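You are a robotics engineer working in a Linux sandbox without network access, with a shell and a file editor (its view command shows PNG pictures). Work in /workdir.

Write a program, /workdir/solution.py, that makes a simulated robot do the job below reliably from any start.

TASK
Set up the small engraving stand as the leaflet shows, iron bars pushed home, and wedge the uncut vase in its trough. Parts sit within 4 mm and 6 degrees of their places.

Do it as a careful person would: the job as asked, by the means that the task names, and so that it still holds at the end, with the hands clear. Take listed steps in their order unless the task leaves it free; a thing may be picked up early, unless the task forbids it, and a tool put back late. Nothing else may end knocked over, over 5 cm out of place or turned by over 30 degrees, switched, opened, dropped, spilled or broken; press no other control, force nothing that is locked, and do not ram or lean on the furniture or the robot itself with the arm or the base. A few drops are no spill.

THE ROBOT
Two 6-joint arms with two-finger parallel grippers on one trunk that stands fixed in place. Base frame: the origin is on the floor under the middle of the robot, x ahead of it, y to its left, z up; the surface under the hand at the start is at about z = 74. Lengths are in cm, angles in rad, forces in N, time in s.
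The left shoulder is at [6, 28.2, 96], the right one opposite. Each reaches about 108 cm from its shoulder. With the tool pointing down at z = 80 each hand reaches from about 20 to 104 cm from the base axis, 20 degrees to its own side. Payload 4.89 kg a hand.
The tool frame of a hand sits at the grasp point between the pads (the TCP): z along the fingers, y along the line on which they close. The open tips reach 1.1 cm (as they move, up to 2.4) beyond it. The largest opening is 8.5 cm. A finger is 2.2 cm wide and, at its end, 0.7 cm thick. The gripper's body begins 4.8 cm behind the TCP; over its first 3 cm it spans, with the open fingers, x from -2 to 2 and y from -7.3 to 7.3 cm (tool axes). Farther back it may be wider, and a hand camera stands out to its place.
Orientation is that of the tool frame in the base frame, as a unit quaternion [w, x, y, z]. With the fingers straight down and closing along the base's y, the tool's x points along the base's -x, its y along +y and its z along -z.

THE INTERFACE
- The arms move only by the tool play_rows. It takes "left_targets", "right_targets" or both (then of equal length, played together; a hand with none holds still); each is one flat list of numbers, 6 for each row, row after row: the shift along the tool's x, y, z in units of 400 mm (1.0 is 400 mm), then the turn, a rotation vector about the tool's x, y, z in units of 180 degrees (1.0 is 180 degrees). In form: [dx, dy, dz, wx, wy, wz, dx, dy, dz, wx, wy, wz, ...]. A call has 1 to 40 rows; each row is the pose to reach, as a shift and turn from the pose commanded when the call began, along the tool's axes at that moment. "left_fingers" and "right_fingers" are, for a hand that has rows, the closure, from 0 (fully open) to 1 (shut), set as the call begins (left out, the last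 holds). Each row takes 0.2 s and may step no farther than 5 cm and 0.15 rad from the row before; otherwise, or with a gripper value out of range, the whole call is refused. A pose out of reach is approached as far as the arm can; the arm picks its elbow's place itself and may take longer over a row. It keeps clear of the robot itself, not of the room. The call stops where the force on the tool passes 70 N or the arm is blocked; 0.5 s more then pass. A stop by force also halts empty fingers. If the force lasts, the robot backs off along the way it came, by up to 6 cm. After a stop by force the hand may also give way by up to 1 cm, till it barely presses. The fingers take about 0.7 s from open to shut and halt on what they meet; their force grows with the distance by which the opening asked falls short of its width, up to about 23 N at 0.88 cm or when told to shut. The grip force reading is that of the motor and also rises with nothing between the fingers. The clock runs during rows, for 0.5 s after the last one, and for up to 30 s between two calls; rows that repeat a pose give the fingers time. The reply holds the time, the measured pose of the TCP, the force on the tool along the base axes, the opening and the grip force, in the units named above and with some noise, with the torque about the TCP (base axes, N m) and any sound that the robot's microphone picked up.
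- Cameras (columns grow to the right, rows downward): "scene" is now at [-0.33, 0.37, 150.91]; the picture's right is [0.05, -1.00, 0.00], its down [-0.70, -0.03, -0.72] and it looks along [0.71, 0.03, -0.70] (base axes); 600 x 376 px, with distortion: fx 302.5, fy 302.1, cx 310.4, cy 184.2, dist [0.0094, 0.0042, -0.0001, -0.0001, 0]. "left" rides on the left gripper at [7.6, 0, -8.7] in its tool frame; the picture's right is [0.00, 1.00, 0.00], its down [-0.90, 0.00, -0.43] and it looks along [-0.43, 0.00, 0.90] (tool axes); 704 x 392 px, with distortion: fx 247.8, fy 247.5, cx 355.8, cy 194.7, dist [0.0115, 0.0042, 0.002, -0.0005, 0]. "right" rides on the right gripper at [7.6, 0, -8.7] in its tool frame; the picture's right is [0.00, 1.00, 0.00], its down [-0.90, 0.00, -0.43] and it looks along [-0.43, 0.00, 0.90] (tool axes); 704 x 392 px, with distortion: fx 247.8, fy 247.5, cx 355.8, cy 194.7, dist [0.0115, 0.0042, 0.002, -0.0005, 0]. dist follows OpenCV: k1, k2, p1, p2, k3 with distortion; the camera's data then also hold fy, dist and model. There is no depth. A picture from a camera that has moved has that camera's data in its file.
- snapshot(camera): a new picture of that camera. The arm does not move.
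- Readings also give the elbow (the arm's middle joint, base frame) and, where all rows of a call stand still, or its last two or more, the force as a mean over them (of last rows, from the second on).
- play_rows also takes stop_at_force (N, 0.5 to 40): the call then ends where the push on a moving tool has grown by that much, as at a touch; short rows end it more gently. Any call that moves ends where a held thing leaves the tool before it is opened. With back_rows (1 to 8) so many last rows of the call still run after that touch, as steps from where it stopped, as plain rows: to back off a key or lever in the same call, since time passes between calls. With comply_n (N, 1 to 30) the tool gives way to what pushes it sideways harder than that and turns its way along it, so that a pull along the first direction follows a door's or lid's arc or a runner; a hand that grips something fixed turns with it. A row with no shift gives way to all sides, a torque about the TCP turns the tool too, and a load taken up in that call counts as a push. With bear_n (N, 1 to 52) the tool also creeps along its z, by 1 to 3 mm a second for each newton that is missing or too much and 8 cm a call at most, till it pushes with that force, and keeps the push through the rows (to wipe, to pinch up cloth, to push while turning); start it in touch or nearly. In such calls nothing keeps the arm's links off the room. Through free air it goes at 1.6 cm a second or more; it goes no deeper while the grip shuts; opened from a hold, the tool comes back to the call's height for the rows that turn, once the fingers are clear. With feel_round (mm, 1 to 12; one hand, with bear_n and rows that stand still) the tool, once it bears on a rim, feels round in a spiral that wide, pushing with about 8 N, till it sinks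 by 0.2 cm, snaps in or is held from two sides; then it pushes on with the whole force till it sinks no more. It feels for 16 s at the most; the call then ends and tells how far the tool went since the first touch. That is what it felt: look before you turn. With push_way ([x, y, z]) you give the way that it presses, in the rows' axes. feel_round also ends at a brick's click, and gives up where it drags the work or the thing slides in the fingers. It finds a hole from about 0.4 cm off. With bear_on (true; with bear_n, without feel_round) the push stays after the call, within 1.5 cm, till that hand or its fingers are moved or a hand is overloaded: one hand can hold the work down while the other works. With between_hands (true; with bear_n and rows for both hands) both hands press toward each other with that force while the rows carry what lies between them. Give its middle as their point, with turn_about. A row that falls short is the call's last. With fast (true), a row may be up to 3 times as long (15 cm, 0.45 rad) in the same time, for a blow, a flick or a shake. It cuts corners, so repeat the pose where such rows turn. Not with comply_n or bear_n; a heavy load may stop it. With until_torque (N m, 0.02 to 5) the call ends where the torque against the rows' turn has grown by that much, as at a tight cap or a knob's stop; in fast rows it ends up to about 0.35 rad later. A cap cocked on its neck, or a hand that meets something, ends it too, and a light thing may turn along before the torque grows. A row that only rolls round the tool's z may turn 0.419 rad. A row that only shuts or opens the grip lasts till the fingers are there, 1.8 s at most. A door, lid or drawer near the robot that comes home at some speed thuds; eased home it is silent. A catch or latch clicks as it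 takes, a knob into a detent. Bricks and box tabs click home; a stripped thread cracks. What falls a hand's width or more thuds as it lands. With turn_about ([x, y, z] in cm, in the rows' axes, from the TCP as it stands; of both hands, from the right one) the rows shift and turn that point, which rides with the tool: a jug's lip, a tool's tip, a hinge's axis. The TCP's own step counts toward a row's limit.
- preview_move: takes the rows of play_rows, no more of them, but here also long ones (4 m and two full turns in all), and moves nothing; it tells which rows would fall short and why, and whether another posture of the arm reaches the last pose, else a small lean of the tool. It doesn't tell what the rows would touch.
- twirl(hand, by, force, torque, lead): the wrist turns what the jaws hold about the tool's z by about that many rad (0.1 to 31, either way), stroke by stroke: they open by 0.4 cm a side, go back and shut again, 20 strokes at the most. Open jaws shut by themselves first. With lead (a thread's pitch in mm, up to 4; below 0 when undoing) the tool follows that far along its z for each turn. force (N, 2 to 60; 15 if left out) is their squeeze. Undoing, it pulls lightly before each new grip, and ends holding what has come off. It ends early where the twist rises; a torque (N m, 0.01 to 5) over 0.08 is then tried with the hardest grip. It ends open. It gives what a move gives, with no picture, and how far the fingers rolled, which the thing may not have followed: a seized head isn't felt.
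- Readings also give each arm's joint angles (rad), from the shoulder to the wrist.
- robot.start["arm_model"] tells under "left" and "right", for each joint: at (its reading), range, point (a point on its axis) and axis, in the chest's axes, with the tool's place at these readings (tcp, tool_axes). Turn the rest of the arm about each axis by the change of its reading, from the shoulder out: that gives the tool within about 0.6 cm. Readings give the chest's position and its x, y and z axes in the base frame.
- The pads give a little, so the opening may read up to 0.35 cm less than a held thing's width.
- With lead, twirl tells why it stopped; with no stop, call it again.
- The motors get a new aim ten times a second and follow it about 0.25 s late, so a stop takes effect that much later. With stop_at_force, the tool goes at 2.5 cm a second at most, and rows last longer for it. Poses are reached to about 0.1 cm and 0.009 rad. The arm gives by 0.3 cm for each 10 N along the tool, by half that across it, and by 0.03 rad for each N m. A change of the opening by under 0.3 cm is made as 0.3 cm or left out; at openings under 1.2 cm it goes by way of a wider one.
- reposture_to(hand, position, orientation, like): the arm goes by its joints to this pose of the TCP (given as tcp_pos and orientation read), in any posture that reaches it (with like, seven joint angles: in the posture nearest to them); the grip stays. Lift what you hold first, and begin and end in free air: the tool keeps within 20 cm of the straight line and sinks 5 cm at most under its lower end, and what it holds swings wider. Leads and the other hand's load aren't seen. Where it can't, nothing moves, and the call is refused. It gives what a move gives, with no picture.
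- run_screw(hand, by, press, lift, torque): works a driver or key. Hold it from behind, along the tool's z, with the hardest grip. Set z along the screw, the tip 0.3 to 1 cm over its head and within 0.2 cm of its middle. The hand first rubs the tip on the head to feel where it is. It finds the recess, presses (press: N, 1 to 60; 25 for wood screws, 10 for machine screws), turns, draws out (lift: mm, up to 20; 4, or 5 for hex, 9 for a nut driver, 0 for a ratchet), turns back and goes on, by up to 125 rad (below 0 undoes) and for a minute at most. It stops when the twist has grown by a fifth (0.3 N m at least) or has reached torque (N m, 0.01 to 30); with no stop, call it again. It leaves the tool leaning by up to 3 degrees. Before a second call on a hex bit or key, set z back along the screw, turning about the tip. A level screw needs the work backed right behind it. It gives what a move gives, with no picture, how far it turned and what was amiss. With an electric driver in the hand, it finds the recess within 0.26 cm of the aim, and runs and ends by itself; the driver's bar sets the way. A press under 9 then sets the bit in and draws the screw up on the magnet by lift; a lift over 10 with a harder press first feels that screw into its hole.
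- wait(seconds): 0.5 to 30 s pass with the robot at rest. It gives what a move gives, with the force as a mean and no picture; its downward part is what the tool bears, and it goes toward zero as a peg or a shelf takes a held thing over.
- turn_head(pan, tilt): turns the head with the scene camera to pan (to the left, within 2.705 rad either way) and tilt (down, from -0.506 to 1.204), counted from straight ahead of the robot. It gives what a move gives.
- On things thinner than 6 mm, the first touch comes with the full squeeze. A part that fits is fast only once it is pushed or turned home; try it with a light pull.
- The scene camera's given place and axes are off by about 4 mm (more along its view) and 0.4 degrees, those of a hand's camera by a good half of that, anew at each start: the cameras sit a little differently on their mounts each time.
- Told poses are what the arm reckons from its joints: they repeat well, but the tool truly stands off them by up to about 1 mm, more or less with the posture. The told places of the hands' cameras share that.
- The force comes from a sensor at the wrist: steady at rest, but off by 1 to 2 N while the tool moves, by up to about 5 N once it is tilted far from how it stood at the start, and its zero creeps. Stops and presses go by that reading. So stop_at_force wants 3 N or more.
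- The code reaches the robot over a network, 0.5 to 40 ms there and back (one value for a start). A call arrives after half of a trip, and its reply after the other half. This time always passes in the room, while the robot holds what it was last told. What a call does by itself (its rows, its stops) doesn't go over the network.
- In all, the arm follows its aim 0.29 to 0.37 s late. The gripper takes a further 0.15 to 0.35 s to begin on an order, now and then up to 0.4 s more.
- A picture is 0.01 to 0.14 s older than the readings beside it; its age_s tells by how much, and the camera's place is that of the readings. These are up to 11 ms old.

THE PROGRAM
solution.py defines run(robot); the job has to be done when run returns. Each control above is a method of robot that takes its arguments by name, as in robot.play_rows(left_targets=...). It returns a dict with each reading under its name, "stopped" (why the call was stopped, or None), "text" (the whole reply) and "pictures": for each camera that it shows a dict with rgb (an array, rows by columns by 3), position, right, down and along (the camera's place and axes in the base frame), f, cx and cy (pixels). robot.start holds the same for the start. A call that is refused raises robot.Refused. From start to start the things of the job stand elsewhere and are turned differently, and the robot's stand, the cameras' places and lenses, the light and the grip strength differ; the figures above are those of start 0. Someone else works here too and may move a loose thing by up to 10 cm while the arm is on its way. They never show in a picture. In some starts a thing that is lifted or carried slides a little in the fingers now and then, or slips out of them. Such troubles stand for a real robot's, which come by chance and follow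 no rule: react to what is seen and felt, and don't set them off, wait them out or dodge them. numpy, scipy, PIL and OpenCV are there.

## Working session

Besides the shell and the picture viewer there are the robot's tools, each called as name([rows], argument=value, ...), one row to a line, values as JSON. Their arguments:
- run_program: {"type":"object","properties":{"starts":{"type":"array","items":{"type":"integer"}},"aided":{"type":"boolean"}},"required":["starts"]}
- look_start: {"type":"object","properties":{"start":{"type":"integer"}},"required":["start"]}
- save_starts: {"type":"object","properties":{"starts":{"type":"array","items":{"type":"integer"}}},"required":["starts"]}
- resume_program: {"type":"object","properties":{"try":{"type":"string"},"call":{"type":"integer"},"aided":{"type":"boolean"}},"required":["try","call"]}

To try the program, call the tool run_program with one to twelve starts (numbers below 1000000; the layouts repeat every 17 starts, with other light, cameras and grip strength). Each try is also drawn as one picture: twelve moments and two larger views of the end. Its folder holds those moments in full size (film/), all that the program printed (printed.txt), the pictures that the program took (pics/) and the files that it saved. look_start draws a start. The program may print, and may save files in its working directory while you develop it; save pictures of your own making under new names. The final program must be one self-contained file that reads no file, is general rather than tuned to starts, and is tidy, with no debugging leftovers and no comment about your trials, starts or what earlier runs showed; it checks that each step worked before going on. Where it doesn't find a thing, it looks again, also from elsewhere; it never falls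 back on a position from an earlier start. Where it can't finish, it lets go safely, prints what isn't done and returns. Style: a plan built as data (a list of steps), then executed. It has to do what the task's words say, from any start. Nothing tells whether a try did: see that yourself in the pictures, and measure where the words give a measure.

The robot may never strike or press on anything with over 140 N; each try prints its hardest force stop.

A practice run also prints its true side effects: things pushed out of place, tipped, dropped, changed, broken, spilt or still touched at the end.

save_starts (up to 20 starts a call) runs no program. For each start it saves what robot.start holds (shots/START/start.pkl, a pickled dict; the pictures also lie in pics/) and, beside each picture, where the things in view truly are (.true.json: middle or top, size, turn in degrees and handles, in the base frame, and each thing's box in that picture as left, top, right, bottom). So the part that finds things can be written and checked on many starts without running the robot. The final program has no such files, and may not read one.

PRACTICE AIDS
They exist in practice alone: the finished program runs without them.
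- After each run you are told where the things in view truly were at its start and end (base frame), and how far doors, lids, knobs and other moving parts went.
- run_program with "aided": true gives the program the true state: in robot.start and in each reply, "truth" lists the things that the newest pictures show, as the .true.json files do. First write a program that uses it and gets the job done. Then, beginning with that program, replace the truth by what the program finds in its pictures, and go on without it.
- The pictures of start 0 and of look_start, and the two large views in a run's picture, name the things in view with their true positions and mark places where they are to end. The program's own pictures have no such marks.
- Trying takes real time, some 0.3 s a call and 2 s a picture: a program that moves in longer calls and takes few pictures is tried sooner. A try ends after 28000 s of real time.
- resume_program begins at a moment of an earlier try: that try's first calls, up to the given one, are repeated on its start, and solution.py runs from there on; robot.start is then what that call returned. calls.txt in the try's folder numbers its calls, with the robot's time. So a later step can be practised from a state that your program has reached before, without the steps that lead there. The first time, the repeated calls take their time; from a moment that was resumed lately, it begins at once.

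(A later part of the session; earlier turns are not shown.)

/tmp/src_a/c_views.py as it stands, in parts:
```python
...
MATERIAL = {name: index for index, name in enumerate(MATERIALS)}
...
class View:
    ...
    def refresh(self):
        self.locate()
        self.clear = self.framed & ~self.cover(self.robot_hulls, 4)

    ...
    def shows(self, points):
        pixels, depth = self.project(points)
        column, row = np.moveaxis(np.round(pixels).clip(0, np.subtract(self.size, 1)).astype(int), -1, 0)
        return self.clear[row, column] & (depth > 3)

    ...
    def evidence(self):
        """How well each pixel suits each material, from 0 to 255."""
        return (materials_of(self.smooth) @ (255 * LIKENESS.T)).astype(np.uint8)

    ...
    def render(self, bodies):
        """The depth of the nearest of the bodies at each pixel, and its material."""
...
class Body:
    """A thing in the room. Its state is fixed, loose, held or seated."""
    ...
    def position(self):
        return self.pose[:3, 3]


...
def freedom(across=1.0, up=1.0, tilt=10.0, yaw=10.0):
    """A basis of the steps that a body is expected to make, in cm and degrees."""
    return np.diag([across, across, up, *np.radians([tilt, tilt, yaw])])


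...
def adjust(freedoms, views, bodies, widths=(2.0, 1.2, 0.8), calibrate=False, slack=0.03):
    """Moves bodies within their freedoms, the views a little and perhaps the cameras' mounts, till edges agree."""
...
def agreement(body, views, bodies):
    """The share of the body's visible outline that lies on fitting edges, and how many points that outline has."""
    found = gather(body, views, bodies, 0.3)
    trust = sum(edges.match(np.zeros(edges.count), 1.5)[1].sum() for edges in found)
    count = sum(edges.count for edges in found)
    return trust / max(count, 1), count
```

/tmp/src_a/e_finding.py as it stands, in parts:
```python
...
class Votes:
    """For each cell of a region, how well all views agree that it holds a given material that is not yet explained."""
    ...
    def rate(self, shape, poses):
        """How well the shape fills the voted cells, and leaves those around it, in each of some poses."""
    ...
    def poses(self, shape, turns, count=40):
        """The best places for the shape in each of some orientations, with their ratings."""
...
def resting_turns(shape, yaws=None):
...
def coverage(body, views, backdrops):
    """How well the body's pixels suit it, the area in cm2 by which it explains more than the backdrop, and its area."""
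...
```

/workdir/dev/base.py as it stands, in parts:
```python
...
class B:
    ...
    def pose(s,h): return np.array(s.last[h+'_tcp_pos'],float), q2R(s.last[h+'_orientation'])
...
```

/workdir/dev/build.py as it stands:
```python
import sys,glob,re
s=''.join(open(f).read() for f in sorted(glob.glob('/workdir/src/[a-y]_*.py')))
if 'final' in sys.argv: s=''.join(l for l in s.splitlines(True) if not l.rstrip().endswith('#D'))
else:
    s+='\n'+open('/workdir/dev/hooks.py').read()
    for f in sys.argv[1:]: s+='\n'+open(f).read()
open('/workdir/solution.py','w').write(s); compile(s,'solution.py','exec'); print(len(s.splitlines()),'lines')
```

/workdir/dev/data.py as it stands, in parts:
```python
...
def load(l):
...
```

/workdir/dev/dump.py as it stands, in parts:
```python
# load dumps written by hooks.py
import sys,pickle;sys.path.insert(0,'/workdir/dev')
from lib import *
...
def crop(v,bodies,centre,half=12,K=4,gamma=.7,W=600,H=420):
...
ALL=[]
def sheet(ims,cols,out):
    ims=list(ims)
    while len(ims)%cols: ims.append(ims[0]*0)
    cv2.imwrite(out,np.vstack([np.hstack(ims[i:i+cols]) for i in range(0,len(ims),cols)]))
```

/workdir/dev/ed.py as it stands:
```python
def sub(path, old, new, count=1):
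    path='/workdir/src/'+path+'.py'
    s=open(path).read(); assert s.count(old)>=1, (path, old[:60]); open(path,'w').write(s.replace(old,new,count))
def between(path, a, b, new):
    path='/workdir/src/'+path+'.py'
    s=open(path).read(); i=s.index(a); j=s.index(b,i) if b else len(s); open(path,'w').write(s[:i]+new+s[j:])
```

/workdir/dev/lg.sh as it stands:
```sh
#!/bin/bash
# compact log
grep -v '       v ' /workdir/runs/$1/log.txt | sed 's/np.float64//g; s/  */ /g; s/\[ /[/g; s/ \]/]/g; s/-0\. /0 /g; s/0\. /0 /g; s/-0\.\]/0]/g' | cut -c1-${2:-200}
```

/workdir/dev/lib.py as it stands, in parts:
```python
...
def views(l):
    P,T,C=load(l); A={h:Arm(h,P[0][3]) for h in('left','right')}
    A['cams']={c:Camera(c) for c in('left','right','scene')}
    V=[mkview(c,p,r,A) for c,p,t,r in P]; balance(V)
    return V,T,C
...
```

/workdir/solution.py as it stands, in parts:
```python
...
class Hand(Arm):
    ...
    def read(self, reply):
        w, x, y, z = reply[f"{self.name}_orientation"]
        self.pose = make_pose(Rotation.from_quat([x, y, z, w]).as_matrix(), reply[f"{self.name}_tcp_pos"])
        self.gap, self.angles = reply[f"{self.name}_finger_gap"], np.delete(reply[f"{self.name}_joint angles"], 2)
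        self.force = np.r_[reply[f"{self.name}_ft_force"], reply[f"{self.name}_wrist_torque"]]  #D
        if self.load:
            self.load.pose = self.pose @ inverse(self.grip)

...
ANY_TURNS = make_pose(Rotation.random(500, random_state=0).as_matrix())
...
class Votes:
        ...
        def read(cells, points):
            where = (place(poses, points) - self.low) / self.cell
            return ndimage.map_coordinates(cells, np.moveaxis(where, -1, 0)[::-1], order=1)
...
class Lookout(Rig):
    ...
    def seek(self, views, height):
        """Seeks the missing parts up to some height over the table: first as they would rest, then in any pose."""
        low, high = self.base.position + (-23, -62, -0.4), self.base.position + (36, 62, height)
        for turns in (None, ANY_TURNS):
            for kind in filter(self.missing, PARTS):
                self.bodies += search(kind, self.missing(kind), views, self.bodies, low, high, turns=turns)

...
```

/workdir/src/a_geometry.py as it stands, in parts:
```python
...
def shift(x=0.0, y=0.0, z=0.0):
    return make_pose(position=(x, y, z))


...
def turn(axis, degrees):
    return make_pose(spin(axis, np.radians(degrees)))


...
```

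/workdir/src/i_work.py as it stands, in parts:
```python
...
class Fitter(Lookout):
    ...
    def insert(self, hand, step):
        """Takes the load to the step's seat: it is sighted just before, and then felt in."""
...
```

```bash
cd /workdir && export OMP_NUM_THREADS=1 && cat > /tmp/t.py <<'E'
import sys;sys.path.insert(0,'/workdir/dev')
from dump import *
import dump
V,T,C=views(8); V=V[4:]
B=[Body(k,p,'fixed') for k,p in pickle.load(open('/tmp/found8.pkl','rb'))]
adjust({B[0]:freedom(1,0.02,0.02,2)},V,[B[0]],(4,3,2,1.2),True)
for v in V: v.refresh()
dump.ALL[:]=B
bd=[v.render(B) for v in V]; c=B[0].position
votes=Votes(['iron'],V,bd,c+(-23,-60,-.4),c+(34,60,13),.4)
b=Body('bar',shift(62.9,21.6,76)@turn(Y,90))
print(votes.rate(b.shape,b.pose[None]),coverage(b,V,bd),agreement(b,V,B))
p,r=votes.poses(b.shape,resting_turns(b.shape)); d=np.linalg.norm(p[:,:3,3]-b.position,axis=1); i=np.argsort(-r*(d<3))[:3]; print(r[i],p[i,:3,3],(votes.any>.35).sum())
W=sorted([v for v in V if v.shows(b.position[None])[0]],key=lambda v:np.linalg.norm(v.eye-b.position))[:4]
ims=[]
for v in W:
    ims.append(crop(v,[],b.position,half=12,W=420,H=330))
for v in W:
    rgb=v.rgb; v.rgb=np.repeat(v.evidence[...,[MATERIAL['iron']]],3,2); ims.append(crop(v,[],b.position,half=12,W=420,H=330,gamma=1))
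sheet(ims,4,'/tmp/a.png')
E
python /tmp/t.py
```

```text
[0.5] (np.float64(0.6944024434906028), np.float64(21.59865047862358), np.float64(176.74019967137028)) (np.float64(0.34999085451639356), 925)
[0.49 0.48 0.48] [[62.9  21.72 75.91]
 [63.31 21.84 75.91]
 [62.1  21.72 75.91]] 33456
```

```bash
cd /workdir && export OMP_NUM_THREADS=1 && python - <<'E'
import sys;sys.path.insert(0,'dev')
from ed import *
sub('h_job','''first as they would rest, then in any pose."""''','''twice as they would rest, then in any pose."""''')
sub('h_job','for turns in (None, ANY_TURNS):','for turns in (None, None, ANY_TURNS):')
E
(timeout 500 python dev/fake.py -q 1 5 > /tmp/k1.txt 2>&1 & timeout 500 python dev/fake.py -q 13 16 > /tmp/k2.txt 2>&1; wait); cat /tmp/k1.txt /tmp/k2.txt; python dev/build.py; python -c "import ast;ast.parse(open('solution.py').read())"
```

```text
1: leg by table wedge R7.7(0>0) NOWATCH leg R0.9(0>0) leg L1.5(0>0) leg L0.9(0>0) leg L1.5(0>0) bea R2.0(0>0) bea R2.1(0>0) pla R2.5(10>10n) bar L3.3(0>0) bar R4.8(1>0) cle R2.4(30>30) vas R1.8(0>2) wed R5.2(40>50)   cpu 62
5: leg by table cleat L9.4(20>20) NOWATCH leg by table wedge R8.7(0>0) NOWATCH leg L0.9(0>0) leg L1.1(0>0) leg L0.9(0>0) leg L4.2(40>50) bea L2.0(0>0) bea R2.0(0>0) pla R1.8(0>0) bar L5.0(2>0) bar L6.9(1>0) cle L4.6(50>40) vas R1.8(1>2) wed R5.1(40>50)   cpu 82
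13: leg L1.0(0>0) leg L0.9(0>0) leg L1.0(0>0) leg L0.9(0>0) bea L2.1(0>0) bea R2.0(0>0) pla R1.4(10>10) bar L4.9(2>0) bar L5.2(2>0) cle L1.7(10>10) vas R1.9(1>2) wed L10.1(40>50)   cpu 257
16: leg by table wedge R8.4(0>0) NOWATCH leg L0.9(0>0) leg R0.9(0>0) leg L0.9(0>0) leg L1.0(0>0) bea L2.0(0>0) bea R2.0(0>0) pla R1.3(0>0) bar L5.6(5>11) bar L6.6(1>0) cle L4.4(30>60) vas R1.8(0>2) wed R5.1(40>50)   cpu 60
2068 lines
```

run_program(starts=[60,61,62,63,64,65,66,67,68,69,70,71], aided=true)

```text
start 60: the program ran to its end; ended at 1092 s after 464 calls; force stops 0; side effects: none; picture: runs/018_start60/film.png
truly, at the start (base frame, cm): stand leg middle [75.5, 26.3, 76.7], turned -180.0 degrees; stand leg middle [58.9, 23.7, 79.6], turned -62.0 degrees; stand leg middle [90.8, 7.7, 79.6], turned 161.0 degrees; stand leg middle [71.1, 15.0, 79.6], turned 75.0 degrees; cross bearer middle [63.1, 10.6, 76.7], turned 31.0 degrees; cross bearer middle [68.7, -21.9, 76.7], turned -154.0 degrees; trough plank middle [82.1, -32.6, 76.1], turned 1.0 degrees; iron bar middle [60.1, -7.1, 74.7], turned 174.0 degrees; iron bar middle [87.3, 23.3, 74.7], turned -169.0 degrees; cleat middle [90.3, 1.1, 77.3], turned 108.0 degrees; uncut vase middle [72.5, -44.5, 77.9], turned -90.0 degrees; wedge middle [90.2, -6.7, 75.4], turned 18.0 degrees
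truly, at the end (base frame, cm): stand leg middle [72.0, -13.5, 80.8], turned 0.0 degrees; stand leg middle [81.0, -13.5, 80.8], turned -90.0 degrees; stand leg middle [72.0, 3.5, 80.8], turned -180.0 degrees; stand leg middle [81.0, 3.5, 80.8], turned 90.0 degrees; cross bearer middle [76.6, 3.5, 87.5], turned 90.0 degrees; cross bearer middle [76.5, -13.5, 87.5], turned -90.0 degrees; trough plank middle [76.6, -5.0, 89.3], turned 90.0 degrees; iron bar middle [74.5, 3.5, 88.8], turned -90.0 degrees; iron bar middle [74.5, -13.6, 88.8], turned -90.0 degrees; cleat middle [76.6, 8.5, 92.9], turned 90.0 degrees; uncut vase middle [76.5, -4.8, 93.6], turned -180.0 degrees; wedge middle [76.5, -18.2, 94.0], turned -90.0 degrees
The stand is set up and the vase is wedged in its trough.

start 61: the program ran to its end; ended at 1855 s after 752 calls; force stops 0; side effects: none; picture: runs/018_start61/film.png
truly, at the start (base frame, cm): stand leg middle [82.2, 39.9, 79.6], turned 106.0 degrees; stand leg middle [58.2, 13.4, 79.6], turned -48.0 degrees; stand leg middle [59.8, 19.9, 79.6], turned 100.0 degrees; stand leg middle [67.2, 24.8, 79.6], turned 120.0 degrees; cross bearer middle [85.8, 8.7, 76.7], turned -178.0 degrees; cross bearer middle [56.8, -5.6, 76.7], turned 128.0 degrees; trough plank middle [68.4, -26.8, 76.1], turned -2.0 degrees; iron bar middle [52.6, 36.6, 74.7], turned 178.0 degrees; iron bar middle [67.6, 47.5, 74.7], turned -90.0 degrees; cleat middle [56.9, -14.1, 77.3], turned 71.0 degrees; uncut vase middle [67.5, -34.5, 77.9], turned -90.0 degrees; wedge middle [87.0, -2.0, 75.4], turned 124.0 degrees
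truly, at the end (base frame, cm): stand leg middle [76.0, -3.5, 80.8], turned 90.0 degrees; stand leg middle [68.2, -5.0, 82.4], turned -86.0 degrees; stand leg middle [67.0, 13.5, 80.8], turned -179.0 degrees; stand leg middle [76.0, 13.5, 80.8], turned 90.0 degrees; cross bearer middle [72.3, -3.5, 89.2], turned -86.0 degrees; cross bearer middle [71.6, 13.5, 87.5], turned 91.0 degrees; trough plank middle [71.9, 5.1, 90.2], turned 92.0 degrees; iron bar middle [70.2, -3.4, 90.5], turned -86.0 degrees; iron bar middle [69.5, 13.5, 88.9], turned -89.0 degrees; cleat middle [62.5, 50.9, 77.3], turned 150.0 degrees; uncut vase middle [67.5, -34.5, 77.9], turned -90.0 degrees; wedge middle [86.9, 57.2, 75.4], turned -150.0 degrees
Trouble: the wedge slipped out of the fingers
Trouble: the leg slipped out of the fingers
Trouble: the bearer slipped out of the fingers
Trouble: the cleat does not go in
Trouble: no leg is to be seen
Trouble: no leg is to be seen
Trouble: no leg is to be seen
Trouble: no leg is to be seen
Trouble: no leg is to be seen
Trouble: no leg is to be seen
Trouble: no leg is to be seen
Trouble: no leg is to be seen
Not done: rear right leg, front right leg, right bearer, plank, right bar, cleat, vase, wedge

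start 62: the program ran to its end; ended at 1974 s after 746 calls; force stops 0; side effects: none; picture: runs/018_start62/film.png
truly, at the start (base frame, cm): stand leg middle [56.1, 11.8, 79.6], turned 99.0 degrees; stand leg middle [59.1, 26.6, 80.1], turned -138.0 degrees; stand leg middle [71.9, 9.0, 77.9], turned 90.0 degrees; stand leg middle [57.2, 21.1, 80.1], turned 43.0 degrees; cross bearer middle [79.8, 18.4, 76.7], turned -16.0 degrees; cross bearer middle [49.5, -0.1, 76.7], turned 172.0 degrees; trough plank middle [69.5, -33.4, 76.1], turned -174.0 degrees; iron bar middle [67.7, 39.9, 74.7], turned -43.0 degrees; iron bar middle [56.2, -4.5, 74.7], turned -176.0 degrees; cleat middle [52.8, -22.7, 77.3], turned 85.0 degrees; uncut vase middle [62.5, -44.5, 77.9], turned -90.0 degrees; wedge middle [80.6, -22.1, 75.4], turned 88.0 degrees
truly, at the end (base frame, cm): stand leg middle [71.0, -13.5, 80.8], turned 0.0 degrees; stand leg middle [62.0, -13.5, 80.8], turned -180.0 degrees; stand leg middle [71.0, 3.5, 80.8], turned 180.0 degrees; stand leg middle [62.0, 3.5, 80.8], turned 0.0 degrees; cross bearer middle [66.5, -13.5, 87.5], turned 90.0 degrees; cross bearer middle [66.5, 3.4, 87.5], turned 90.0 degrees; trough plank middle [66.4, -5.1, 89.3], turned -90.0 degrees; iron bar middle [64.4, 3.4, 88.8], turned -90.0 degrees; iron bar middle [53.5, -57.1, 74.7], turned -30.0 degrees; cleat middle [52.8, -22.7, 77.3], turned 85.0 degrees; uncut vase middle [62.5, -44.5, 77.9], turned -90.0 degrees; wedge middle [80.6, -22.1, 75.4], turned 88.0 degrees
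Trouble: the bearer slipped out of the fingers
Trouble: the bearer slipped out of the fingers
Trouble: the left bar did not stay in its place
Trouble: no bar is to be seen
Trouble: no bar is to be seen
Trouble: no bar is to be seen
Trouble: no bar is to be seen
Trouble: no bar is to be seen
Trouble: no bar is to be seen
Trouble: no bar is to be seen
Trouble: no bar is to be seen
Trouble: no bar is to be seen
Not done: right bar, cleat, vase, wedge

start 63: the program ran to its end; ended at 1514 s after 662 calls; force stops 0; side effects: none; picture: runs/018_start63/film.png
truly, at the start (base frame, cm): stand leg middle [88.0, 25.5, 79.6], turned -172.0 degrees; stand leg middle [85.9, -1.7, 79.6], turned 47.0 degrees; stand leg middle [93.2, -0.9, 79.6], turned 165.0 degrees; stand leg middle [61.3, 22.2, 79.6], turned -158.0 degrees; cross bearer middle [64.2, 5.5, 76.7], turned 178.0 degrees; cross bearer middle [63.0, -14.9, 76.7], turned 74.0 degrees; trough plank middle [73.6, -29.8, 76.1], turned 7.0 degrees; iron bar middle [66.3, 38.1, 74.9], turned -138.0 degrees; iron bar middle [70.6, 16.8, 74.7], turned 92.0 degrees; cleat middle [57.5, -0.8, 77.3], turned -151.0 degrees; uncut vase middle [72.5, -39.5, 77.9], turned -90.0 degrees; wedge middle [91.8, -12.0, 75.4], turned -48.0 degrees
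truly, at the end (base frame, cm): stand leg middle [72.0, 8.5, 80.8], turned 180.0 degrees; stand leg middle [81.0, -8.5, 80.8], turned 0.0 degrees; stand leg middle [72.0, -8.5, 80.8], turned 180.0 degrees; stand leg middle [81.0, 8.5, 80.8], turned -90.0 degrees; cross bearer middle [76.6, 8.5, 87.5], turned 90.0 degrees; cross bearer middle [76.5, -8.5, 87.5], turned 90.0 degrees; trough plank middle [76.5, -0.1, 89.3], turned 90.0 degrees; iron bar middle [74.5, 8.4, 88.8], turned -90.0 degrees; iron bar middle [74.5, -8.5, 88.8], turned -91.0 degrees; cleat middle [76.5, 13.5, 92.9], turned -90.0 degrees; uncut vase middle [76.6, 0.1, 93.6], turned 180.0 degrees; wedge middle [76.6, -13.3, 94.0], turned -89.0 degrees
Trouble: the leg slipped out of the fingers
Trouble: the plank slipped out of the fingers
Trouble: the vase slipped out of the fingers
Trouble: the wedge slipped out of the fingers
The stand is set up and the vase is wedged in its trough.

start 64: the program ran to its end; ended at 1215 s after 455 calls; force stops 0; side effects: none; picture: runs/018_start64/film.png
truly, at the start (base frame, cm): stand leg middle [81.0, 10.2, 79.6], turned -166.0 degrees; stand leg middle [75.7, 8.1, 79.6], turned -154.0 degrees; stand leg middle [79.2, 40.8, 79.6], turned -53.0 degrees; stand leg middle [82.0, 31.9, 79.6], turned -31.0 degrees; cross bearer middle [53.6, 8.7, 76.7], turned -174.0 degrees; cross bearer middle [51.3, -9.6, 76.7], turned -7.0 degrees; trough plank middle [67.4, -24.4, 76.1], turned -6.0 degrees; iron bar middle [55.6, 25.6, 74.7], turned 105.0 degrees; iron bar middle [60.7, 46.1, 74.7], turned -43.0 degrees; cleat middle [85.1, -2.0, 77.3], turned 158.0 degrees; uncut vase middle [62.5, -34.5, 77.9], turned -90.0 degrees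; wedge middle [61.2, -9.6, 75.4], turned 101.0 degrees
truly, at the end (base frame, cm): stand leg middle [62.0, 13.5, 80.8], turned -180.0 degrees; stand leg middle [62.0, -3.5, 80.8], turned -91.0 degrees; stand leg middle [71.0, 13.5, 80.8], turned -90.0 degrees; stand leg middle [71.0, -3.5, 80.8], turned 0.0 degrees; cross bearer middle [66.5, 13.5, 87.5], turned -90.0 degrees; cross bearer middle [66.5, -3.5, 87.5], turned -91.0 degrees; trough plank middle [66.5, 5.0, 89.3], turned -90.0 degrees; iron bar middle [64.4, -3.5, 88.8], turned -91.0 degrees; iron bar middle [64.5, 13.4, 88.8], turned -90.0 degrees; cleat middle [66.7, 18.6, 92.9], turned 89.0 degrees; uncut vase middle [66.5, 5.2, 93.6], turned 180.0 degrees; wedge middle [66.4, -8.2, 94.0], turned -90.0 degrees
The stand is set up and the vase is wedged in its trough.

start 65: the program ran to its end; ended at 1341 s after 593 calls; force stops 0; side effects: none; picture: runs/018_start65/film.png
truly, at the start (base frame, cm): stand leg middle [74.9, 17.2, 79.6], turned 46.0 degrees; stand leg middle [74.6, 23.5, 79.6], turned -172.0 degrees; stand leg middle [55.7, 15.1, 75.4], turned -6.0 degrees; stand leg middle [38.6, -8.3, 79.6], turned 15.0 degrees; cross bearer middle [44.5, -9.7, 76.7], turned -9.0 degrees; cross bearer middle [40.9, -23.0, 76.7], turned 87.0 degrees; trough plank middle [63.6, -42.5, 76.1], turned 0.0 degrees; iron bar middle [49.3, 21.5, 74.7], turned -76.0 degrees; iron bar middle [48.0, 3.6, 74.7], turned -97.0 degrees; cleat middle [39.8, -35.1, 77.3], turned -142.0 degrees; uncut vase middle [52.5, -54.5, 77.9], turned -90.0 degrees; wedge middle [45.9, -31.0, 75.4], turned -85.0 degrees; leaflet middle [82.6, -9.4, 87.3], turned -104.0 degrees
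truly, at the end (base frame, cm): stand leg middle [52.0, -6.5, 80.8], turned 89.0 degrees; stand leg middle [61.0, -6.5, 80.8], turned -90.0 degrees; stand leg middle [52.0, -23.5, 80.8], turned -90.0 degrees; stand leg middle [61.0, -23.4, 80.8], turned 0.0 degrees; cross bearer middle [56.6, -6.5, 87.5], turned -91.0 degrees; cross bearer middle [56.6, -23.5, 87.5], turned 91.0 degrees; trough plank middle [56.5, -15.0, 89.3], turned 90.0 degrees; iron bar middle [54.5, -23.5, 88.8], turned -89.0 degrees; iron bar middle [54.5, -6.5, 88.8], turned -90.0 degrees; cleat middle [56.5, -1.4, 92.9], turned -90.0 degrees; uncut vase middle [56.5, -14.9, 93.6], turned -180.0 degrees; wedge middle [56.6, -28.2, 94.0], turned -89.0 degrees
The stand is set up and the vase is wedged in its trough.

start 66: the program ran to its end; ended at 1131 s after 500 calls; force stops 0; side effects: none; picture: runs/018_start66/film.png
truly, at the start (base frame, cm): stand leg middle [50.8, 23.3, 79.6], turned 48.0 degrees; stand leg middle [74.3, 12.2, 79.6], turned 0.0 degrees; stand leg middle [57.4, 45.4, 79.6], turned 47.0 degrees; stand leg middle [72.7, 50.3, 79.6], turned 17.0 degrees; cross bearer middle [47.0, 3.6, 76.7], turned 30.0 degrees; cross bearer middle [53.8, -12.4, 76.7], turned 10.0 degrees; trough plank middle [58.9, -24.5, 76.1], turned -1.0 degrees; iron bar middle [52.9, 36.6, 76.0], turned -90.0 degrees; iron bar middle [52.9, 31.4, 76.0], turned -90.0 degrees; cleat middle [74.4, 1.1, 77.3], turned 174.0 degrees; uncut vase middle [57.5, -34.5, 77.9], turned -90.0 degrees; wedge middle [45.2, -11.5, 75.4], turned -131.0 degrees
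truly, at the end (base frame, cm): stand leg middle [57.0, -3.5, 80.8], turned 90.0 degrees; stand leg middle [66.0, -3.5, 80.8], turned 0.0 degrees; stand leg middle [57.0, 13.5, 80.8], turned 0.0 degrees; stand leg middle [66.0, 13.5, 80.8], turned 0.0 degrees; cross bearer middle [61.6, 13.4, 87.5], turned 90.0 degrees; cross bearer middle [61.5, -3.5, 87.5], turned -90.0 degrees; trough plank middle [61.5, 4.9, 89.3], turned 90.0 degrees; iron bar middle [59.4, -3.6, 88.8], turned -90.0 degrees; iron bar middle [59.5, 13.4, 88.8], turned -90.0 degrees; cleat middle [61.6, 18.5, 92.9], turned -90.0 degrees; uncut vase middle [61.5, 5.2, 93.6], turned 180.0 degrees; wedge middle [61.5, -8.3, 94.0], turned -90.0 degrees
Trouble: the leg slipped out of the fingers
Trouble: the cleat slipped out of the fingers
The stand is set up and the vase is wedged in its trough.

start 67: the program ran to its end; ended at 1024 s after 434 calls; force stops 0; side effects: none; picture: runs/018_start67/film.png
truly, at the start (base frame, cm): stand leg middle [65.9, 17.4, 79.6], turned -133.0 degrees; stand leg middle [83.0, -12.3, 79.6], turned 53.0 degrees; stand leg middle [80.1, 38.8, 79.6], turned 102.0 degrees; stand leg middle [65.4, 50.0, 79.6], turned -25.0 degrees; cross bearer middle [50.1, 10.4, 76.7], turned 12.0 degrees; cross bearer middle [51.4, -8.7, 76.7], turned 27.0 degrees; trough plank middle [62.1, -27.8, 76.1], turned 5.0 degrees; iron bar middle [54.8, 34.8, 74.7], turned -90.0 degrees; iron bar middle [60.3, 23.0, 74.9], turned 9.0 degrees; cleat middle [76.4, 18.0, 76.4], turned -10.0 degrees; uncut vase middle [62.5, -39.5, 77.9], turned -90.0 degrees; wedge middle [82.4, 6.1, 75.4], turned 38.0 degrees
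truly, at the end (base frame, cm): stand leg middle [71.0, 8.5, 80.8], turned -90.0 degrees; stand leg middle [71.0, -8.5, 80.8], turned 0.0 degrees; stand leg middle [62.0, 8.5, 80.8], turned 90.0 degrees; stand leg middle [62.0, -8.5, 80.8], turned 0.0 degrees; cross bearer middle [66.5, 8.5, 87.5], turned 90.0 degrees; cross bearer middle [66.5, -8.5, 87.5], turned 90.0 degrees; trough plank middle [66.6, 0.0, 89.3], turned 90.0 degrees; iron bar middle [64.5, -8.5, 88.8], turned -90.0 degrees; iron bar middle [64.5, 8.4, 88.8], turned -90.0 degrees; cleat middle [66.6, 13.6, 92.9], turned -89.0 degrees; uncut vase middle [66.6, 0.1, 93.6], turned 180.0 degrees; wedge middle [66.6, -13.2, 94.0], turned -90.0 degrees
The stand is set up and the vase is wedged in its trough.

start 68: the program ran to its end; ended at 1069 s after 483 calls; force stops 0; side effects: none; picture: runs/018_start68/film.png
truly, at the start (base frame, cm): stand leg middle [91.7, 11.6, 79.6], turned -1.0 degrees; stand leg middle [63.7, 12.0, 79.6], turned 122.0 degrees; stand leg middle [83.0, 19.3, 79.6], turned 101.0 degrees; stand leg middle [76.2, 23.0, 79.6], turned 86.0 degrees; cross bearer middle [63.5, 20.3, 76.7], turned -63.0 degrees; cross bearer middle [64.2, -10.6, 76.7], turned 56.0 degrees; trough plank middle [72.5, -26.1, 76.1], turned -4.0 degrees; iron bar middle [65.1, 41.5, 74.7], turned -72.0 degrees; iron bar middle [67.9, 31.4, 76.0], turned -90.0 degrees; cleat middle [90.7, 3.4, 77.3], turned 145.0 degrees; uncut vase middle [72.5, -34.5, 77.9], turned -90.0 degrees; wedge middle [91.0, -6.8, 75.4], turned 15.0 degrees
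truly, at the end (base frame, cm): stand leg middle [72.0, -3.5, 80.8], turned 1.0 degrees; stand leg middle [81.0, 13.5, 80.8], turned 90.0 degrees; stand leg middle [72.0, 13.5, 80.8], turned 180.0 degrees; stand leg middle [81.0, -3.5, 80.8], turned 90.0 degrees; cross bearer middle [76.5, 13.5, 87.5], turned -90.0 degrees; cross bearer middle [76.6, -3.5, 87.5], turned 91.0 degrees; trough plank middle [76.5, 4.9, 89.3], turned 90.0 degrees; iron bar middle [74.5, -3.6, 88.8], turned -89.0 degrees; iron bar middle [74.5, 13.5, 88.8], turned -90.0 degrees; cleat middle [76.5, 18.5, 92.9], turned 90.0 degrees; uncut vase middle [76.5, 5.2, 93.6], turned -180.0 degrees; wedge middle [76.6, -8.3, 94.0], turned -90.0 degrees
The stand is set up and the vase is wedged in its trough.

start 69: the program ran to its end; ended at 1076 s after 480 calls; force stops 0; side effects: none; picture: runs/018_start69/film.png
truly, at the start (base frame, cm): stand leg middle [49.4, 28.2, 79.6], turned 132.0 degrees; stand leg middle [73.2, -24.5, 79.6], turned -50.0 degrees; stand leg middle [59.8, 27.0, 79.6], turned 157.0 degrees; stand leg middle [78.4, 24.3, 79.6], turned 23.0 degrees; cross bearer middle [75.3, -7.1, 76.7], turned -12.0 degrees; cross bearer middle [46.8, -24.1, 76.7], turned -53.0 degrees; trough plank middle [61.6, -41.5, 76.1], turned 0.0 degrees; iron bar middle [52.8, 21.6, 76.0], turned -90.0 degrees; iron bar middle [49.9, 11.4, 74.9], turned -39.0 degrees; cleat middle [50.4, -15.5, 77.3], turned 94.0 degrees; uncut vase middle [57.5, -49.5, 77.9], turned -90.0 degrees; wedge middle [51.9, -32.2, 75.4], turned -178.0 degrees; leaflet middle [94.7, -11.9, 87.3], turned -101.0 degrees
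truly, at the end (base frame, cm): stand leg middle [57.0, -18.4, 80.8], turned 90.0 degrees; stand leg middle [66.0, -1.5, 80.8], turned -91.0 degrees; stand leg middle [57.0, -1.4, 80.8], turned 180.0 degrees; stand leg middle [66.0, -18.4, 80.8], turned 1.0 degrees; cross bearer middle [61.5, -1.5, 87.5], turned -90.0 degrees; cross bearer middle [61.5, -18.4, 87.5], turned -90.0 degrees; trough plank middle [61.5, -9.9, 89.3], turned 90.0 degrees; iron bar middle [59.4, -1.5, 88.8], turned -90.0 degrees; iron bar middle [59.5, -18.4, 88.8], turned -90.0 degrees; cleat middle [61.5, 3.7, 92.9], turned 90.0 degrees; uncut vase middle [61.5, -9.8, 93.6], turned 180.0 degrees; wedge middle [61.5, -23.1, 94.0], turned -90.0 degrees
The stand is set up and the vase is wedged in its trough.

start 70: the program ran to its end; ended at 1404 s after 606 calls; force stops 0; side effects: none; picture: runs/018_start70/film.png
truly, at the start (base frame, cm): stand leg middle [61.9, 25.5, 79.6], turned 106.0 degrees; stand leg middle [54.6, 45.7, 79.6], turned -126.0 degrees; stand leg middle [82.4, 39.9, 79.6], turned 167.0 degrees; stand leg middle [76.7, 20.4, 79.6], turned 134.0 degrees; cross bearer middle [52.5, 13.2, 76.7], turned 167.0 degrees; cross bearer middle [57.6, -16.7, 76.7], turned 105.0 degrees; trough plank middle [64.5, -24.8, 76.1], turned 1.0 degrees; iron bar middle [46.7, 21.1, 74.7], turned -178.0 degrees; iron bar middle [69.0, 47.3, 74.7], turned -94.0 degrees; cleat middle [77.5, 3.4, 77.3], turned -12.0 degrees; uncut vase middle [62.5, -34.5, 77.9], turned -90.0 degrees; wedge middle [49.5, -3.2, 75.4], turned 137.0 degrees; leaflet middle [94.7, -8.3, 87.3], turned -90.0 degrees
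truly, at the end (base frame, cm): stand leg middle [62.0, 13.5, 80.8], turned 89.0 degrees; stand leg middle [62.0, -3.5, 80.8], turned -179.0 degrees; stand leg middle [71.0, -3.5, 80.8], turned -180.0 degrees; stand leg middle [71.0, 13.5, 80.8], turned 180.0 degrees; cross bearer middle [66.5, 13.5, 87.5], turned -91.0 degrees; cross bearer middle [66.5, -3.5, 87.5], turned 90.0 degrees; trough plank middle [66.5, 5.0, 89.3], turned 90.0 degrees; iron bar middle [64.5, -3.6, 88.8], turned -90.0 degrees; iron bar middle [64.4, 13.5, 88.8], turned 90.0 degrees; cleat middle [66.6, 18.7, 92.9], turned 90.0 degrees; uncut vase middle [66.5, 5.1, 93.6], turned 180.0 degrees; wedge middle [66.5, -8.2, 94.0], turned -90.0 degrees
Trouble: the bearer slipped out of the fingers
Trouble: the bearer slipped out of the fingers
Trouble: the bar slipped out of the fingers
The stand is set up and the vase is wedged in its trough.

start 71: the program ran to its end; ended at 1013 s after 438 calls; force stops 0; side effects: none; picture: runs/018_start71/film.png
truly, at the start (base frame, cm): stand leg middle [53.8, 26.8, 79.6], turned -113.0 degrees; stand leg middle [84.2, 3.6, 79.6], turned -169.0 degrees; stand leg middle [62.1, 16.7, 80.1], turned -145.0 degrees; stand leg middle [73.0, 12.4, 79.6], turned -51.0 degrees; cross bearer middle [58.1, -33.0, 76.7], turned 103.0 degrees; cross bearer middle [86.2, -22.1, 76.7], turned 3.0 degrees; trough plank middle [70.3, -45.2, 76.1], turned -2.0 degrees; iron bar middle [67.3, 27.8, 74.7], turned -133.0 degrees; iron bar middle [59.9, 7.9, 75.2], turned 115.0 degrees; cleat middle [77.6, -29.1, 77.3], turned -93.0 degrees; uncut vase middle [67.5, -54.5, 77.9], turned -90.0 degrees; wedge middle [88.1, -37.9, 75.4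], turned -15.0 degrees
truly, at the end (base frame, cm): stand leg middle [67.0, -23.5, 80.8], turned 0.0 degrees; stand leg middle [76.0, -23.5, 80.8], turned -90.0 degrees; stand leg middle [76.0, -6.5, 80.8], turned -89.0 degrees; stand leg middle [67.0, -6.5, 80.8], turned 0.0 degrees; cross bearer middle [71.5, -6.5, 87.5], turned 90.0 degrees; cross bearer middle [71.5, -23.5, 87.5], turned -90.0 degrees; trough plank middle [71.5, -15.0, 89.3], turned -90.0 degrees; iron bar middle [69.4, -23.5, 88.8], turned -90.0 degrees; iron bar middle [69.5, -6.5, 88.8], turned -90.0 degrees; cleat middle [71.5, -1.4, 92.9], turned -90.0 degrees; uncut vase middle [71.5, -14.9, 93.6], turned 180.0 degrees; wedge middle [71.4, -28.2, 94.0], turned -90.0 degrees
The stand is set up and the vase is wedged in its trough.
```

```bash
cd /workdir && dev/lg.sh 018_start61 170 | awk '/ right bar (left|right) cost/{f=1} f' | head -75
```

```text
[135 886|162] right bar left cost 5.3 from [52.5 36.6 74.7] tilt 1 -> 0 w 1.0 open 2.0 at [0 -0.5 -2.3]
[136 898|162] hover bar moved 0.12
[136 898|162] shown bar 0.89 0.51 err[0.04 0.02 -0.01]
[136 906|162] gripped gap 0.96 of 1.00 [0.06 0.01 -0.03] [0.3 -1.2 1.6 0.21 0.06 0.] False
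[136 914|162] carried [0.8 -1.2 -0.7 0.2 0.14 0.01]
[136 917|162] watch True [-2.81 -15.95 13.57]
[138 917|162] sight 1 [-0.03 0.01 -0.07] [-0.2 -0.2 -0.2] ['err[0.08 -0.03 -0.06]']
[138 917|162] shown bar 0.74 0.35 err[0 -0.01 -0.11]
[138 934|162] insert right bar (0, 0) left [0.08 -0.03 -0.02] [-0.2 -0.5 0.2 0.07 0.05 0.01]
[140 934|162] holds 0.64 11.9
[140 936|162] opened [0.3 -0.4 0.1 0.04 0.06 0.01]
[142 941|163] in place right bar [-3.97 -0.03 -0.05] [-0.2 -0.3 0.1]
[142 941|163] shown bar 0.77 0.45 err[0.01 0.03 -0.1]
[142 967|163] push right bar pushed 4.09 of 3.97 [-1.8 -0.4 0.9 -0.03 0.07 -0.02]
[157 1038|166] shown vase 0.74 0.36 err[0.06 -0.14 -0.14]
[157 1038|166] shown cleat 0.78 0.55 err[0.03 -0.04 0.]
[157 1038|167] shown wedge 0.85 0.56 err[0.02 0.15 0.]
[157 1038|168] in place right bar [-0.03 -0.03 0.08] [-0.2 0.6 0.1]
[157 1038|168] shown bar 0.68 0.34 err[0.06 0.04 0.02]
[157 1038|169] in place left bar [-0.02 -0.02 0.06] [0.2 0.5 0.2]
[157 1038|170] shown bar 0.68 0.38 err[0.02 0.07 0.]
[157 1038|170] in place plank [0.07 -0.01 0.08] [0 -0.3 0.]
[157 1038|171] shown plank 0.88 0.50 err[0.03 0.08 0.02]
[157 1038|171] survey 15 base [71.56 5. 73.94] [('vase', 'err[0.06 -0.14 -0.14]'), ('cleat', 'err[0.03 -0.04 0.]'), ('wedge', 'err[0.02 0.15 0.]')]
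[157 1038|173] cleat left cost 1.4 from [56.9 -14.1 77.3] tilt 0 -> 0 w 2.4 open 4.4 at [0 0 0.3]
[158 1051|173] hover cleat moved 0.13
[158 1051|173] shown cleat 0.85 0.79 err[0.1 0.06 -0.01]
[158 1060|173] gripped gap 2.41 of 2.40 [0 -0.01 0.] [0.1 -1.9 0.2 0.24 0.02 0.01] False
[158 1067|173] carried [-0.1 -1.6 -0.4 0.24 0.01 0.04]
[158 1073|173] watch True [-3.44 -18.8 9.31]
[160 1073|174] sight 1 [0 0 -0.59] [-0.2 -0.8 -0.2] ['err[0.04 0.06 -0.02]']
[160 1073|174] shown cleat 0.68 0.49 err[0.03 0.07 -0.06]
[162 1074|174] sight 1 [-0.01 0.02 0.03] [0.3 0.2 -0.2] ['err[0.03 0.06 -0.02]']
[162 1074|174] shown cleat 0.70 0.53 err[0.1 0.08 0]
[162 1080|174] touched, left 1.34 [1. -0.4 1.4 0.32 0.16 0.03]
[162 1081|174] touched, left 1.33 [1.3 -0.6 1.2 0.3 0.15 0.03]
[162 1081|174] insert cleat (0, 0) left [-0.04 -0.07 -1.33] [1.3 -0.6 1.2 0.3 0.15 0.03]
[164 1083|174] sight 1 [-0.06 0 0.08] [0.1 0 -0.2] ['err[-0.05 0.22 -0.06]']
[164 1083|175] shown cleat 0.69 0.46 err[0 -0.01 0]
[164 1088|175] touched, left 1.58 [0.6 -1.4 0.7 0.2 0.08 0.03]
[164 1090|175] touched, left 1.58 [0.2 -1.7 0.9 0.24 0 0.03]
[164 1090|175] insert cleat (0, 0) left [-0.03 0.04 -1.58] [0.2 -1.7 0.9 0.24 0 0.03]
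[166 1091|175] sight 1 [0.01 0.02 0] [-0.2 0 -0.3] ['err[-0.04 0.21 -0.06]']
[166 1091|175] shown cleat 0.67 0.43 err[0.06 0.1 0.1]
[166 1097|175] touched, left 0.86 [1.6 -1.1 0.9 0.1 0.12 0.15]
[166 1099|175] touched, left 0.79 [1.6 -1. 0.7 0.07 0.11 0.16]
[166 1099|175] insert cleat (0.2, 0) left [0.03 -0.03 -0.79] [1.6 -1. 0.7 0.07 0.11 0.16]
[168 1101|175] sight 1 [-0.01 -0.01 0.03] [-0.2 0.3 -0.6] ['err[-0.05 0.15 -0.05]']
[168 1101|175] shown cleat 0.67 0.50 err[-0.01 -0.01 0.08]
[168 1106|175] touched, left 1.60 [1.2 -1.1 1.5 0.17 0.14 0.02]
[168 1107|175] touched, left 1.60 [1.3 -1.1 1.8 0.16 0.15 0.02]
[168 1107|175] insert cleat (-0.2, 0) left [-0.03 0.01 -1.6] [1.3 -1.1 1.8 0.16 0.15 0.02]
[170 1109|176] sight 1 [0.03 0 -0.04] [0 -0.6 0] ['err[-0.05 0.21 -0.06]']
[170 1109|176] shown cleat 0.67 0.39 err[0.02 0.06 0.08]
[170 1114|176] touched, left 1.58 [1. -1.5 1.1 0.22 0.18 0.01]
[170 1116|176] touched, left 1.48 [0.8 -0.5 0.9 0.14 0.1 0.01]
[170 1116|176] insert cleat (0, 0.2) left [-0.04 -0.05 -1.48] [0.8 -0.5 0.9 0.14 0.1 0.01]
[172 1117|176] sight 1 [0 0.01 -0.03] [-0.4 0.2 -0.4] ['err[-0.05 0.22 -0.06]']
[172 1117|176] shown cleat 0.67 0.44 err[0 0 0.03]
[172 1123|176] touched, left 1.35 [1.3 -0.5 1.1 0.27 0.07 0.02]
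[172 1124|176] touched, left 1.36 [0.9 -0.5 1.4 0.29 0.06 0.02]
[172 1124|176] insert cleat (0, -0.2) left [-0.04 -0.09 -1.35] [0.9 -0.5 1.4 0.29 0.06 0.02]
[172 1126|176] TROUBLE Trouble('the cleat does not go in') 
[172 1143|176] opened [1.1 -2.5 1.1 0.36 0.15 0.03]
[187 1216|179] shown vase 0.74 0.36 err[0.01 -0.08 -0.08]
[187 1216|179] shown cleat 0.80 0.60 err[0.03 0.03 0.]
[187 1216|180] shown wedge 0.87 0.62 err[0.01 0.16 0.]
[187 1216|181] in place right bar [-1.04 -0.09 0.01] [0 0 1.]
[187 1216|181] shown bar 0.25 0.07 err[-1.66 -0.19 -1.75]
[187 1216|181] FLIPPED bar
[187 1216|182] in place left bar [0 0.01 0.13] [0 0.8 0.4]
[187 1216|182] shown bar 0.69 0.33 err[0.06 0.01 -0.02]
[187 1216|183] in place plank [0.19 0.11 0.36] [-2.4 0.2 1.1]
[187 1216|183] shown plank 0.85 0.24 err[-0.16 0.01 -0.6]
[187 1216|184] in place right bearer [0.81 0.03 1.77] [-6.3 0.3 3.7]
```

```bash
cd /workdir && dev/lg.sh 018_start62 170 | awk '/ left bar (left|right) cost/{f=1} f' | head -48; grep "v bar" runs/018_start62/log.txt | tail -8 | cut -c1-200
```

```text
[137 1111|451] left bar left cost 4.7 from [66.5 38.7 74.8] tilt 2 -> 0 w 1.0 open 3.0 at [0 -0.5 -2.3]
[138 1135|451] hover bar moved 0.09
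[138 1135|451] shown bar 0.86 0.43 err[-0.1 0.02 0.06]
[138 1143|451] gripped gap 0.96 of 1.00 [0.03 -0.03 -0.04] [0.3 0 -0.3 -0.03 0 0.05] False
[138 1150|451] carried [0 -0.1 -0.9 0 0.02 0.03]
[138 1153|451] watch True [4.29 -24.98 11.79]
[140 1153|451] sight 1 [-0.04 0.02 -0.08] [0.4 -0.5 0.] ['err[-0.02 0.02 -0.05]']
[140 1153|452] shown bar 0.61 0.29 err[-0.1 0.03 0.04]
[140 1170|452] insert left bar (0, 0) left [-0.01 0.01 -0.01] [-0.6 -0.1 -0.3 -0.03 -0.04 0.02]
[142 1170|452] holds 0.59 11.2
[142 1172|452] opened [-0.3 -0.1 -0.7 -0.02 -0.05 0.03]
[144 1177|452] in place left bar [-3.8 -0.05 -0.08] [-0.1 -0.3 0.1]
[144 1177|452] shown bar 0.62 0.29 err[-0.02 -0.02 -0.13]
[144 1177|452] FLIPPED bar
[144 1177|452] TROUBLE Moved('the left bar did not stay in its place') 
[159 1241|455] shown vase 0.76 0.36 err[-0.01 -0.2 -0.05]
[159 1241|455] shown wedge 0.85 0.55 err[-0.01 -0.07 0.]
[159 1241|456] shown cleat 0.76 0.50 err[-0.01 -0.06 0.]
[159 1241|474] in place plank [-0.09 -0.06 0.07] [-0.1 -0.3 -0.1]
[159 1241|474] shown plank 0.81 0.46 err[-0.01 -0.04 0.02]
[159 1241|476] in place left bar [-3.79 -0.04 0.08] [0 0.1 0.1]
[159 1241|476] shown bar 0.67 0.34 err[0 -0.02 0.04]
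[159 1241|477] survey 15 base [66.48 -5.06 73.95] [('vase', 'err[-0.01 -0.2 -0.05]'), ('wedge', 'err[-0.01 -0.07 0.]'), ('cleat', 'err[-0.01 -0.06 0.]')]
[159 1280|477] push left bar pushed 3.85 of 3.79 [-1.8 -0.7 -0.3 0.05 -0.01 0.04]
[174 1350|479] shown vase 0.75 0.34 err[-0.04 -0.19 -0.11]
[174 1350|480] shown wedge 0.87 0.56 err[-0.01 -0.09 0.]
[174 1350|481] shown cleat 0.77 0.53 err[-0.02 -0.06 0.]
[174 1350|495] in place left bar [-0.07 0 0.08] [0.2 0.1 0.2]
[174 1350|495] shown bar 0.67 0.33 err[0.02 0.02 0.04]
[174 1350|496] in place plank [-0.06 -0.06 0.06] [-0.1 -0.1 -0.2]
[174 1350|496] shown plank 0.82 0.47 err[0.03 -0.04 0.02]
[174 1350|496] survey 15 base [66.48 -5.06 73.96] [('vase', 'err[-0.04 -0.19 -0.11]'), ('wedge', 'err[-0.01 -0.09 0.]'), ('cleat', 'err[-0.02 -0.06 0.]')]
[174 1350|498] TROUBLE Moved('no bar is to be seen') 
[189 1431|500] shown vase 0.74 0.36 err[-0.07 -0.22 -0.07]
[189 1431|500] shown wedge 0.88 0.54 err[-0.01 -0.11 0.]
[189 1431|501] shown cleat 0.80 0.59 err[-0.04 -0.08 0.]
[189 1431|514] in place left bar [-0.09 -0.02 0.05] [0 0.1 0.3]
[189 1431|515] shown bar 0.68 0.38 err[0 0 0.01]
[189 1431|515] in place plank [-0.06 -0.07 0.05] [-0.1 -0.2 -0.1]
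[189 1431|516] shown plank 0.82 0.45 err[0.02 -0.05 0.]
[189 1431|516] survey 15 base [66.48 -5.07 73.96] [('vase', 'err[-0.07 -0.22 -0.07]'), ('wedge', 'err[-0.01 -0.11 0.]'), ('cleat', 'err[-0.04 -0.08 0.]')]
[189 1431|517] TROUBLE Moved('no bar is to be seen') 
[204 1505|520] shown vase 0.75 0.36 err[-0.03 -0.2 -0.05]
[204 1505|520] shown wedge 0.84 0.55 err[-0.01 -0.07 0.]
[204 1505|521] shown cleat 0.75 0.51 err[-0.02 -0.05 0.]
[204 1505|535] in place left bar [-0.06 -0.01 0.06] [0 0.3 0.]
[204 1505|535] shown bar 0.62 0.31 err[0.02 0.01 0.02]
[204 1505|536] in place plank [-0.08 -0.06 0.08] [-0.1 -0.3 -0.1]
[294 1974|648]       v bar [[-0.04, 0.57, 0.24, 0.46], [-0.05, 0.55, 0.19, 0.45], [-0.02, 0.57, 0.19, 0.44], [-0.06, 0.55, 0.2, 0.45], [-0.11, 0.51, 0.19, 0.38], [-0.07, 0.55, 0.22, 0.42]] [ 53.46 -57
[294 1974|649]       v bar [[-0.03, 0.55, 0.21, 0.41], [-0.01, 0.57, 0.19, 0.41], [-0.01, 0.57, 0.17, 0.37], [-0.04, 0.54, 0.18, 0.36], [-0.27, 0.4, 0.06, 0.32], [-0.26, 0.4, 0.08, 0.31]] [ 55.58 -53.
[294 1974|649]       v bar [[-0.13, 0.48, 0.17, 0.36], [-0.13, 0.5, 0.17, 0.36], [-0.15, 0.44, 0.15, 0.28]] [ 51.32 -60.64  75.14]
[294 1974|650]       v bar [[-0.2, 0.43, 0.07, 0.33], [-0.19, 0.43, 0.07, 0.32], [-0.14, 0.43, 0.07, 0.31], [-0.13, 0.43, 0.08, 0.31], [-0.18, 0.41, 0.06, 0.31], [-0.23, 0.41, 0.06, 0.3]] [ 60.87 -50.
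[294 1974|653]       v bar [[-0.01, 0.57, 0.18, 0.45], [-0.06, 0.55, 0.2, 0.45], [-0.03, 0.56, 0.19, 0.41], [-0.04, 0.57, 0.24, 0.44], [-0.03, 0.55, 0.2, 0.38], [-0.06, 0.55, 0.19, 0.45]] [ 53.45 -57.
[294 1974|654]       v bar [[-0.08, 0.55, 0.21, 0.41], [-0.13, 0.51, 0.19, 0.4], [-0.07, 0.55, 0.2, 0.44], [-0.11, 0.51, 0.18, 0.38], [-0.13, 0.48, 0.17, 0.32], [-0.13, 0.48, 0.17, 0.34]] [ 52.32 -59.
[294 1974|655]       v bar [[-0.23, 0.4, 0.08, 0.31], [-0.21, 0.39, 0.09, 0.31], [-0.23, 0.39, 0.08, 0.31], [-0.2, 0.39, 0.1, 0.28], [-0.22, 0.39, 0.06, 0.29], [-0.21, 0.39, 0.1, 0.26]] [ 67.3  -28.87
[294 1974|656]       v bar [[-0.03, 0.54, 0.16, 0.32], [-0.29, 0.39, 0.07, 0.3], [-0.27, 0.4, 0.07, 0.31], [-0.13, 0.43, 0.07, 0.31], [-0.11, 0.41, 0.06, 0.26], [-0.26, 0.4, 0.08, 0.28]] [ 57.33 -50.8
```

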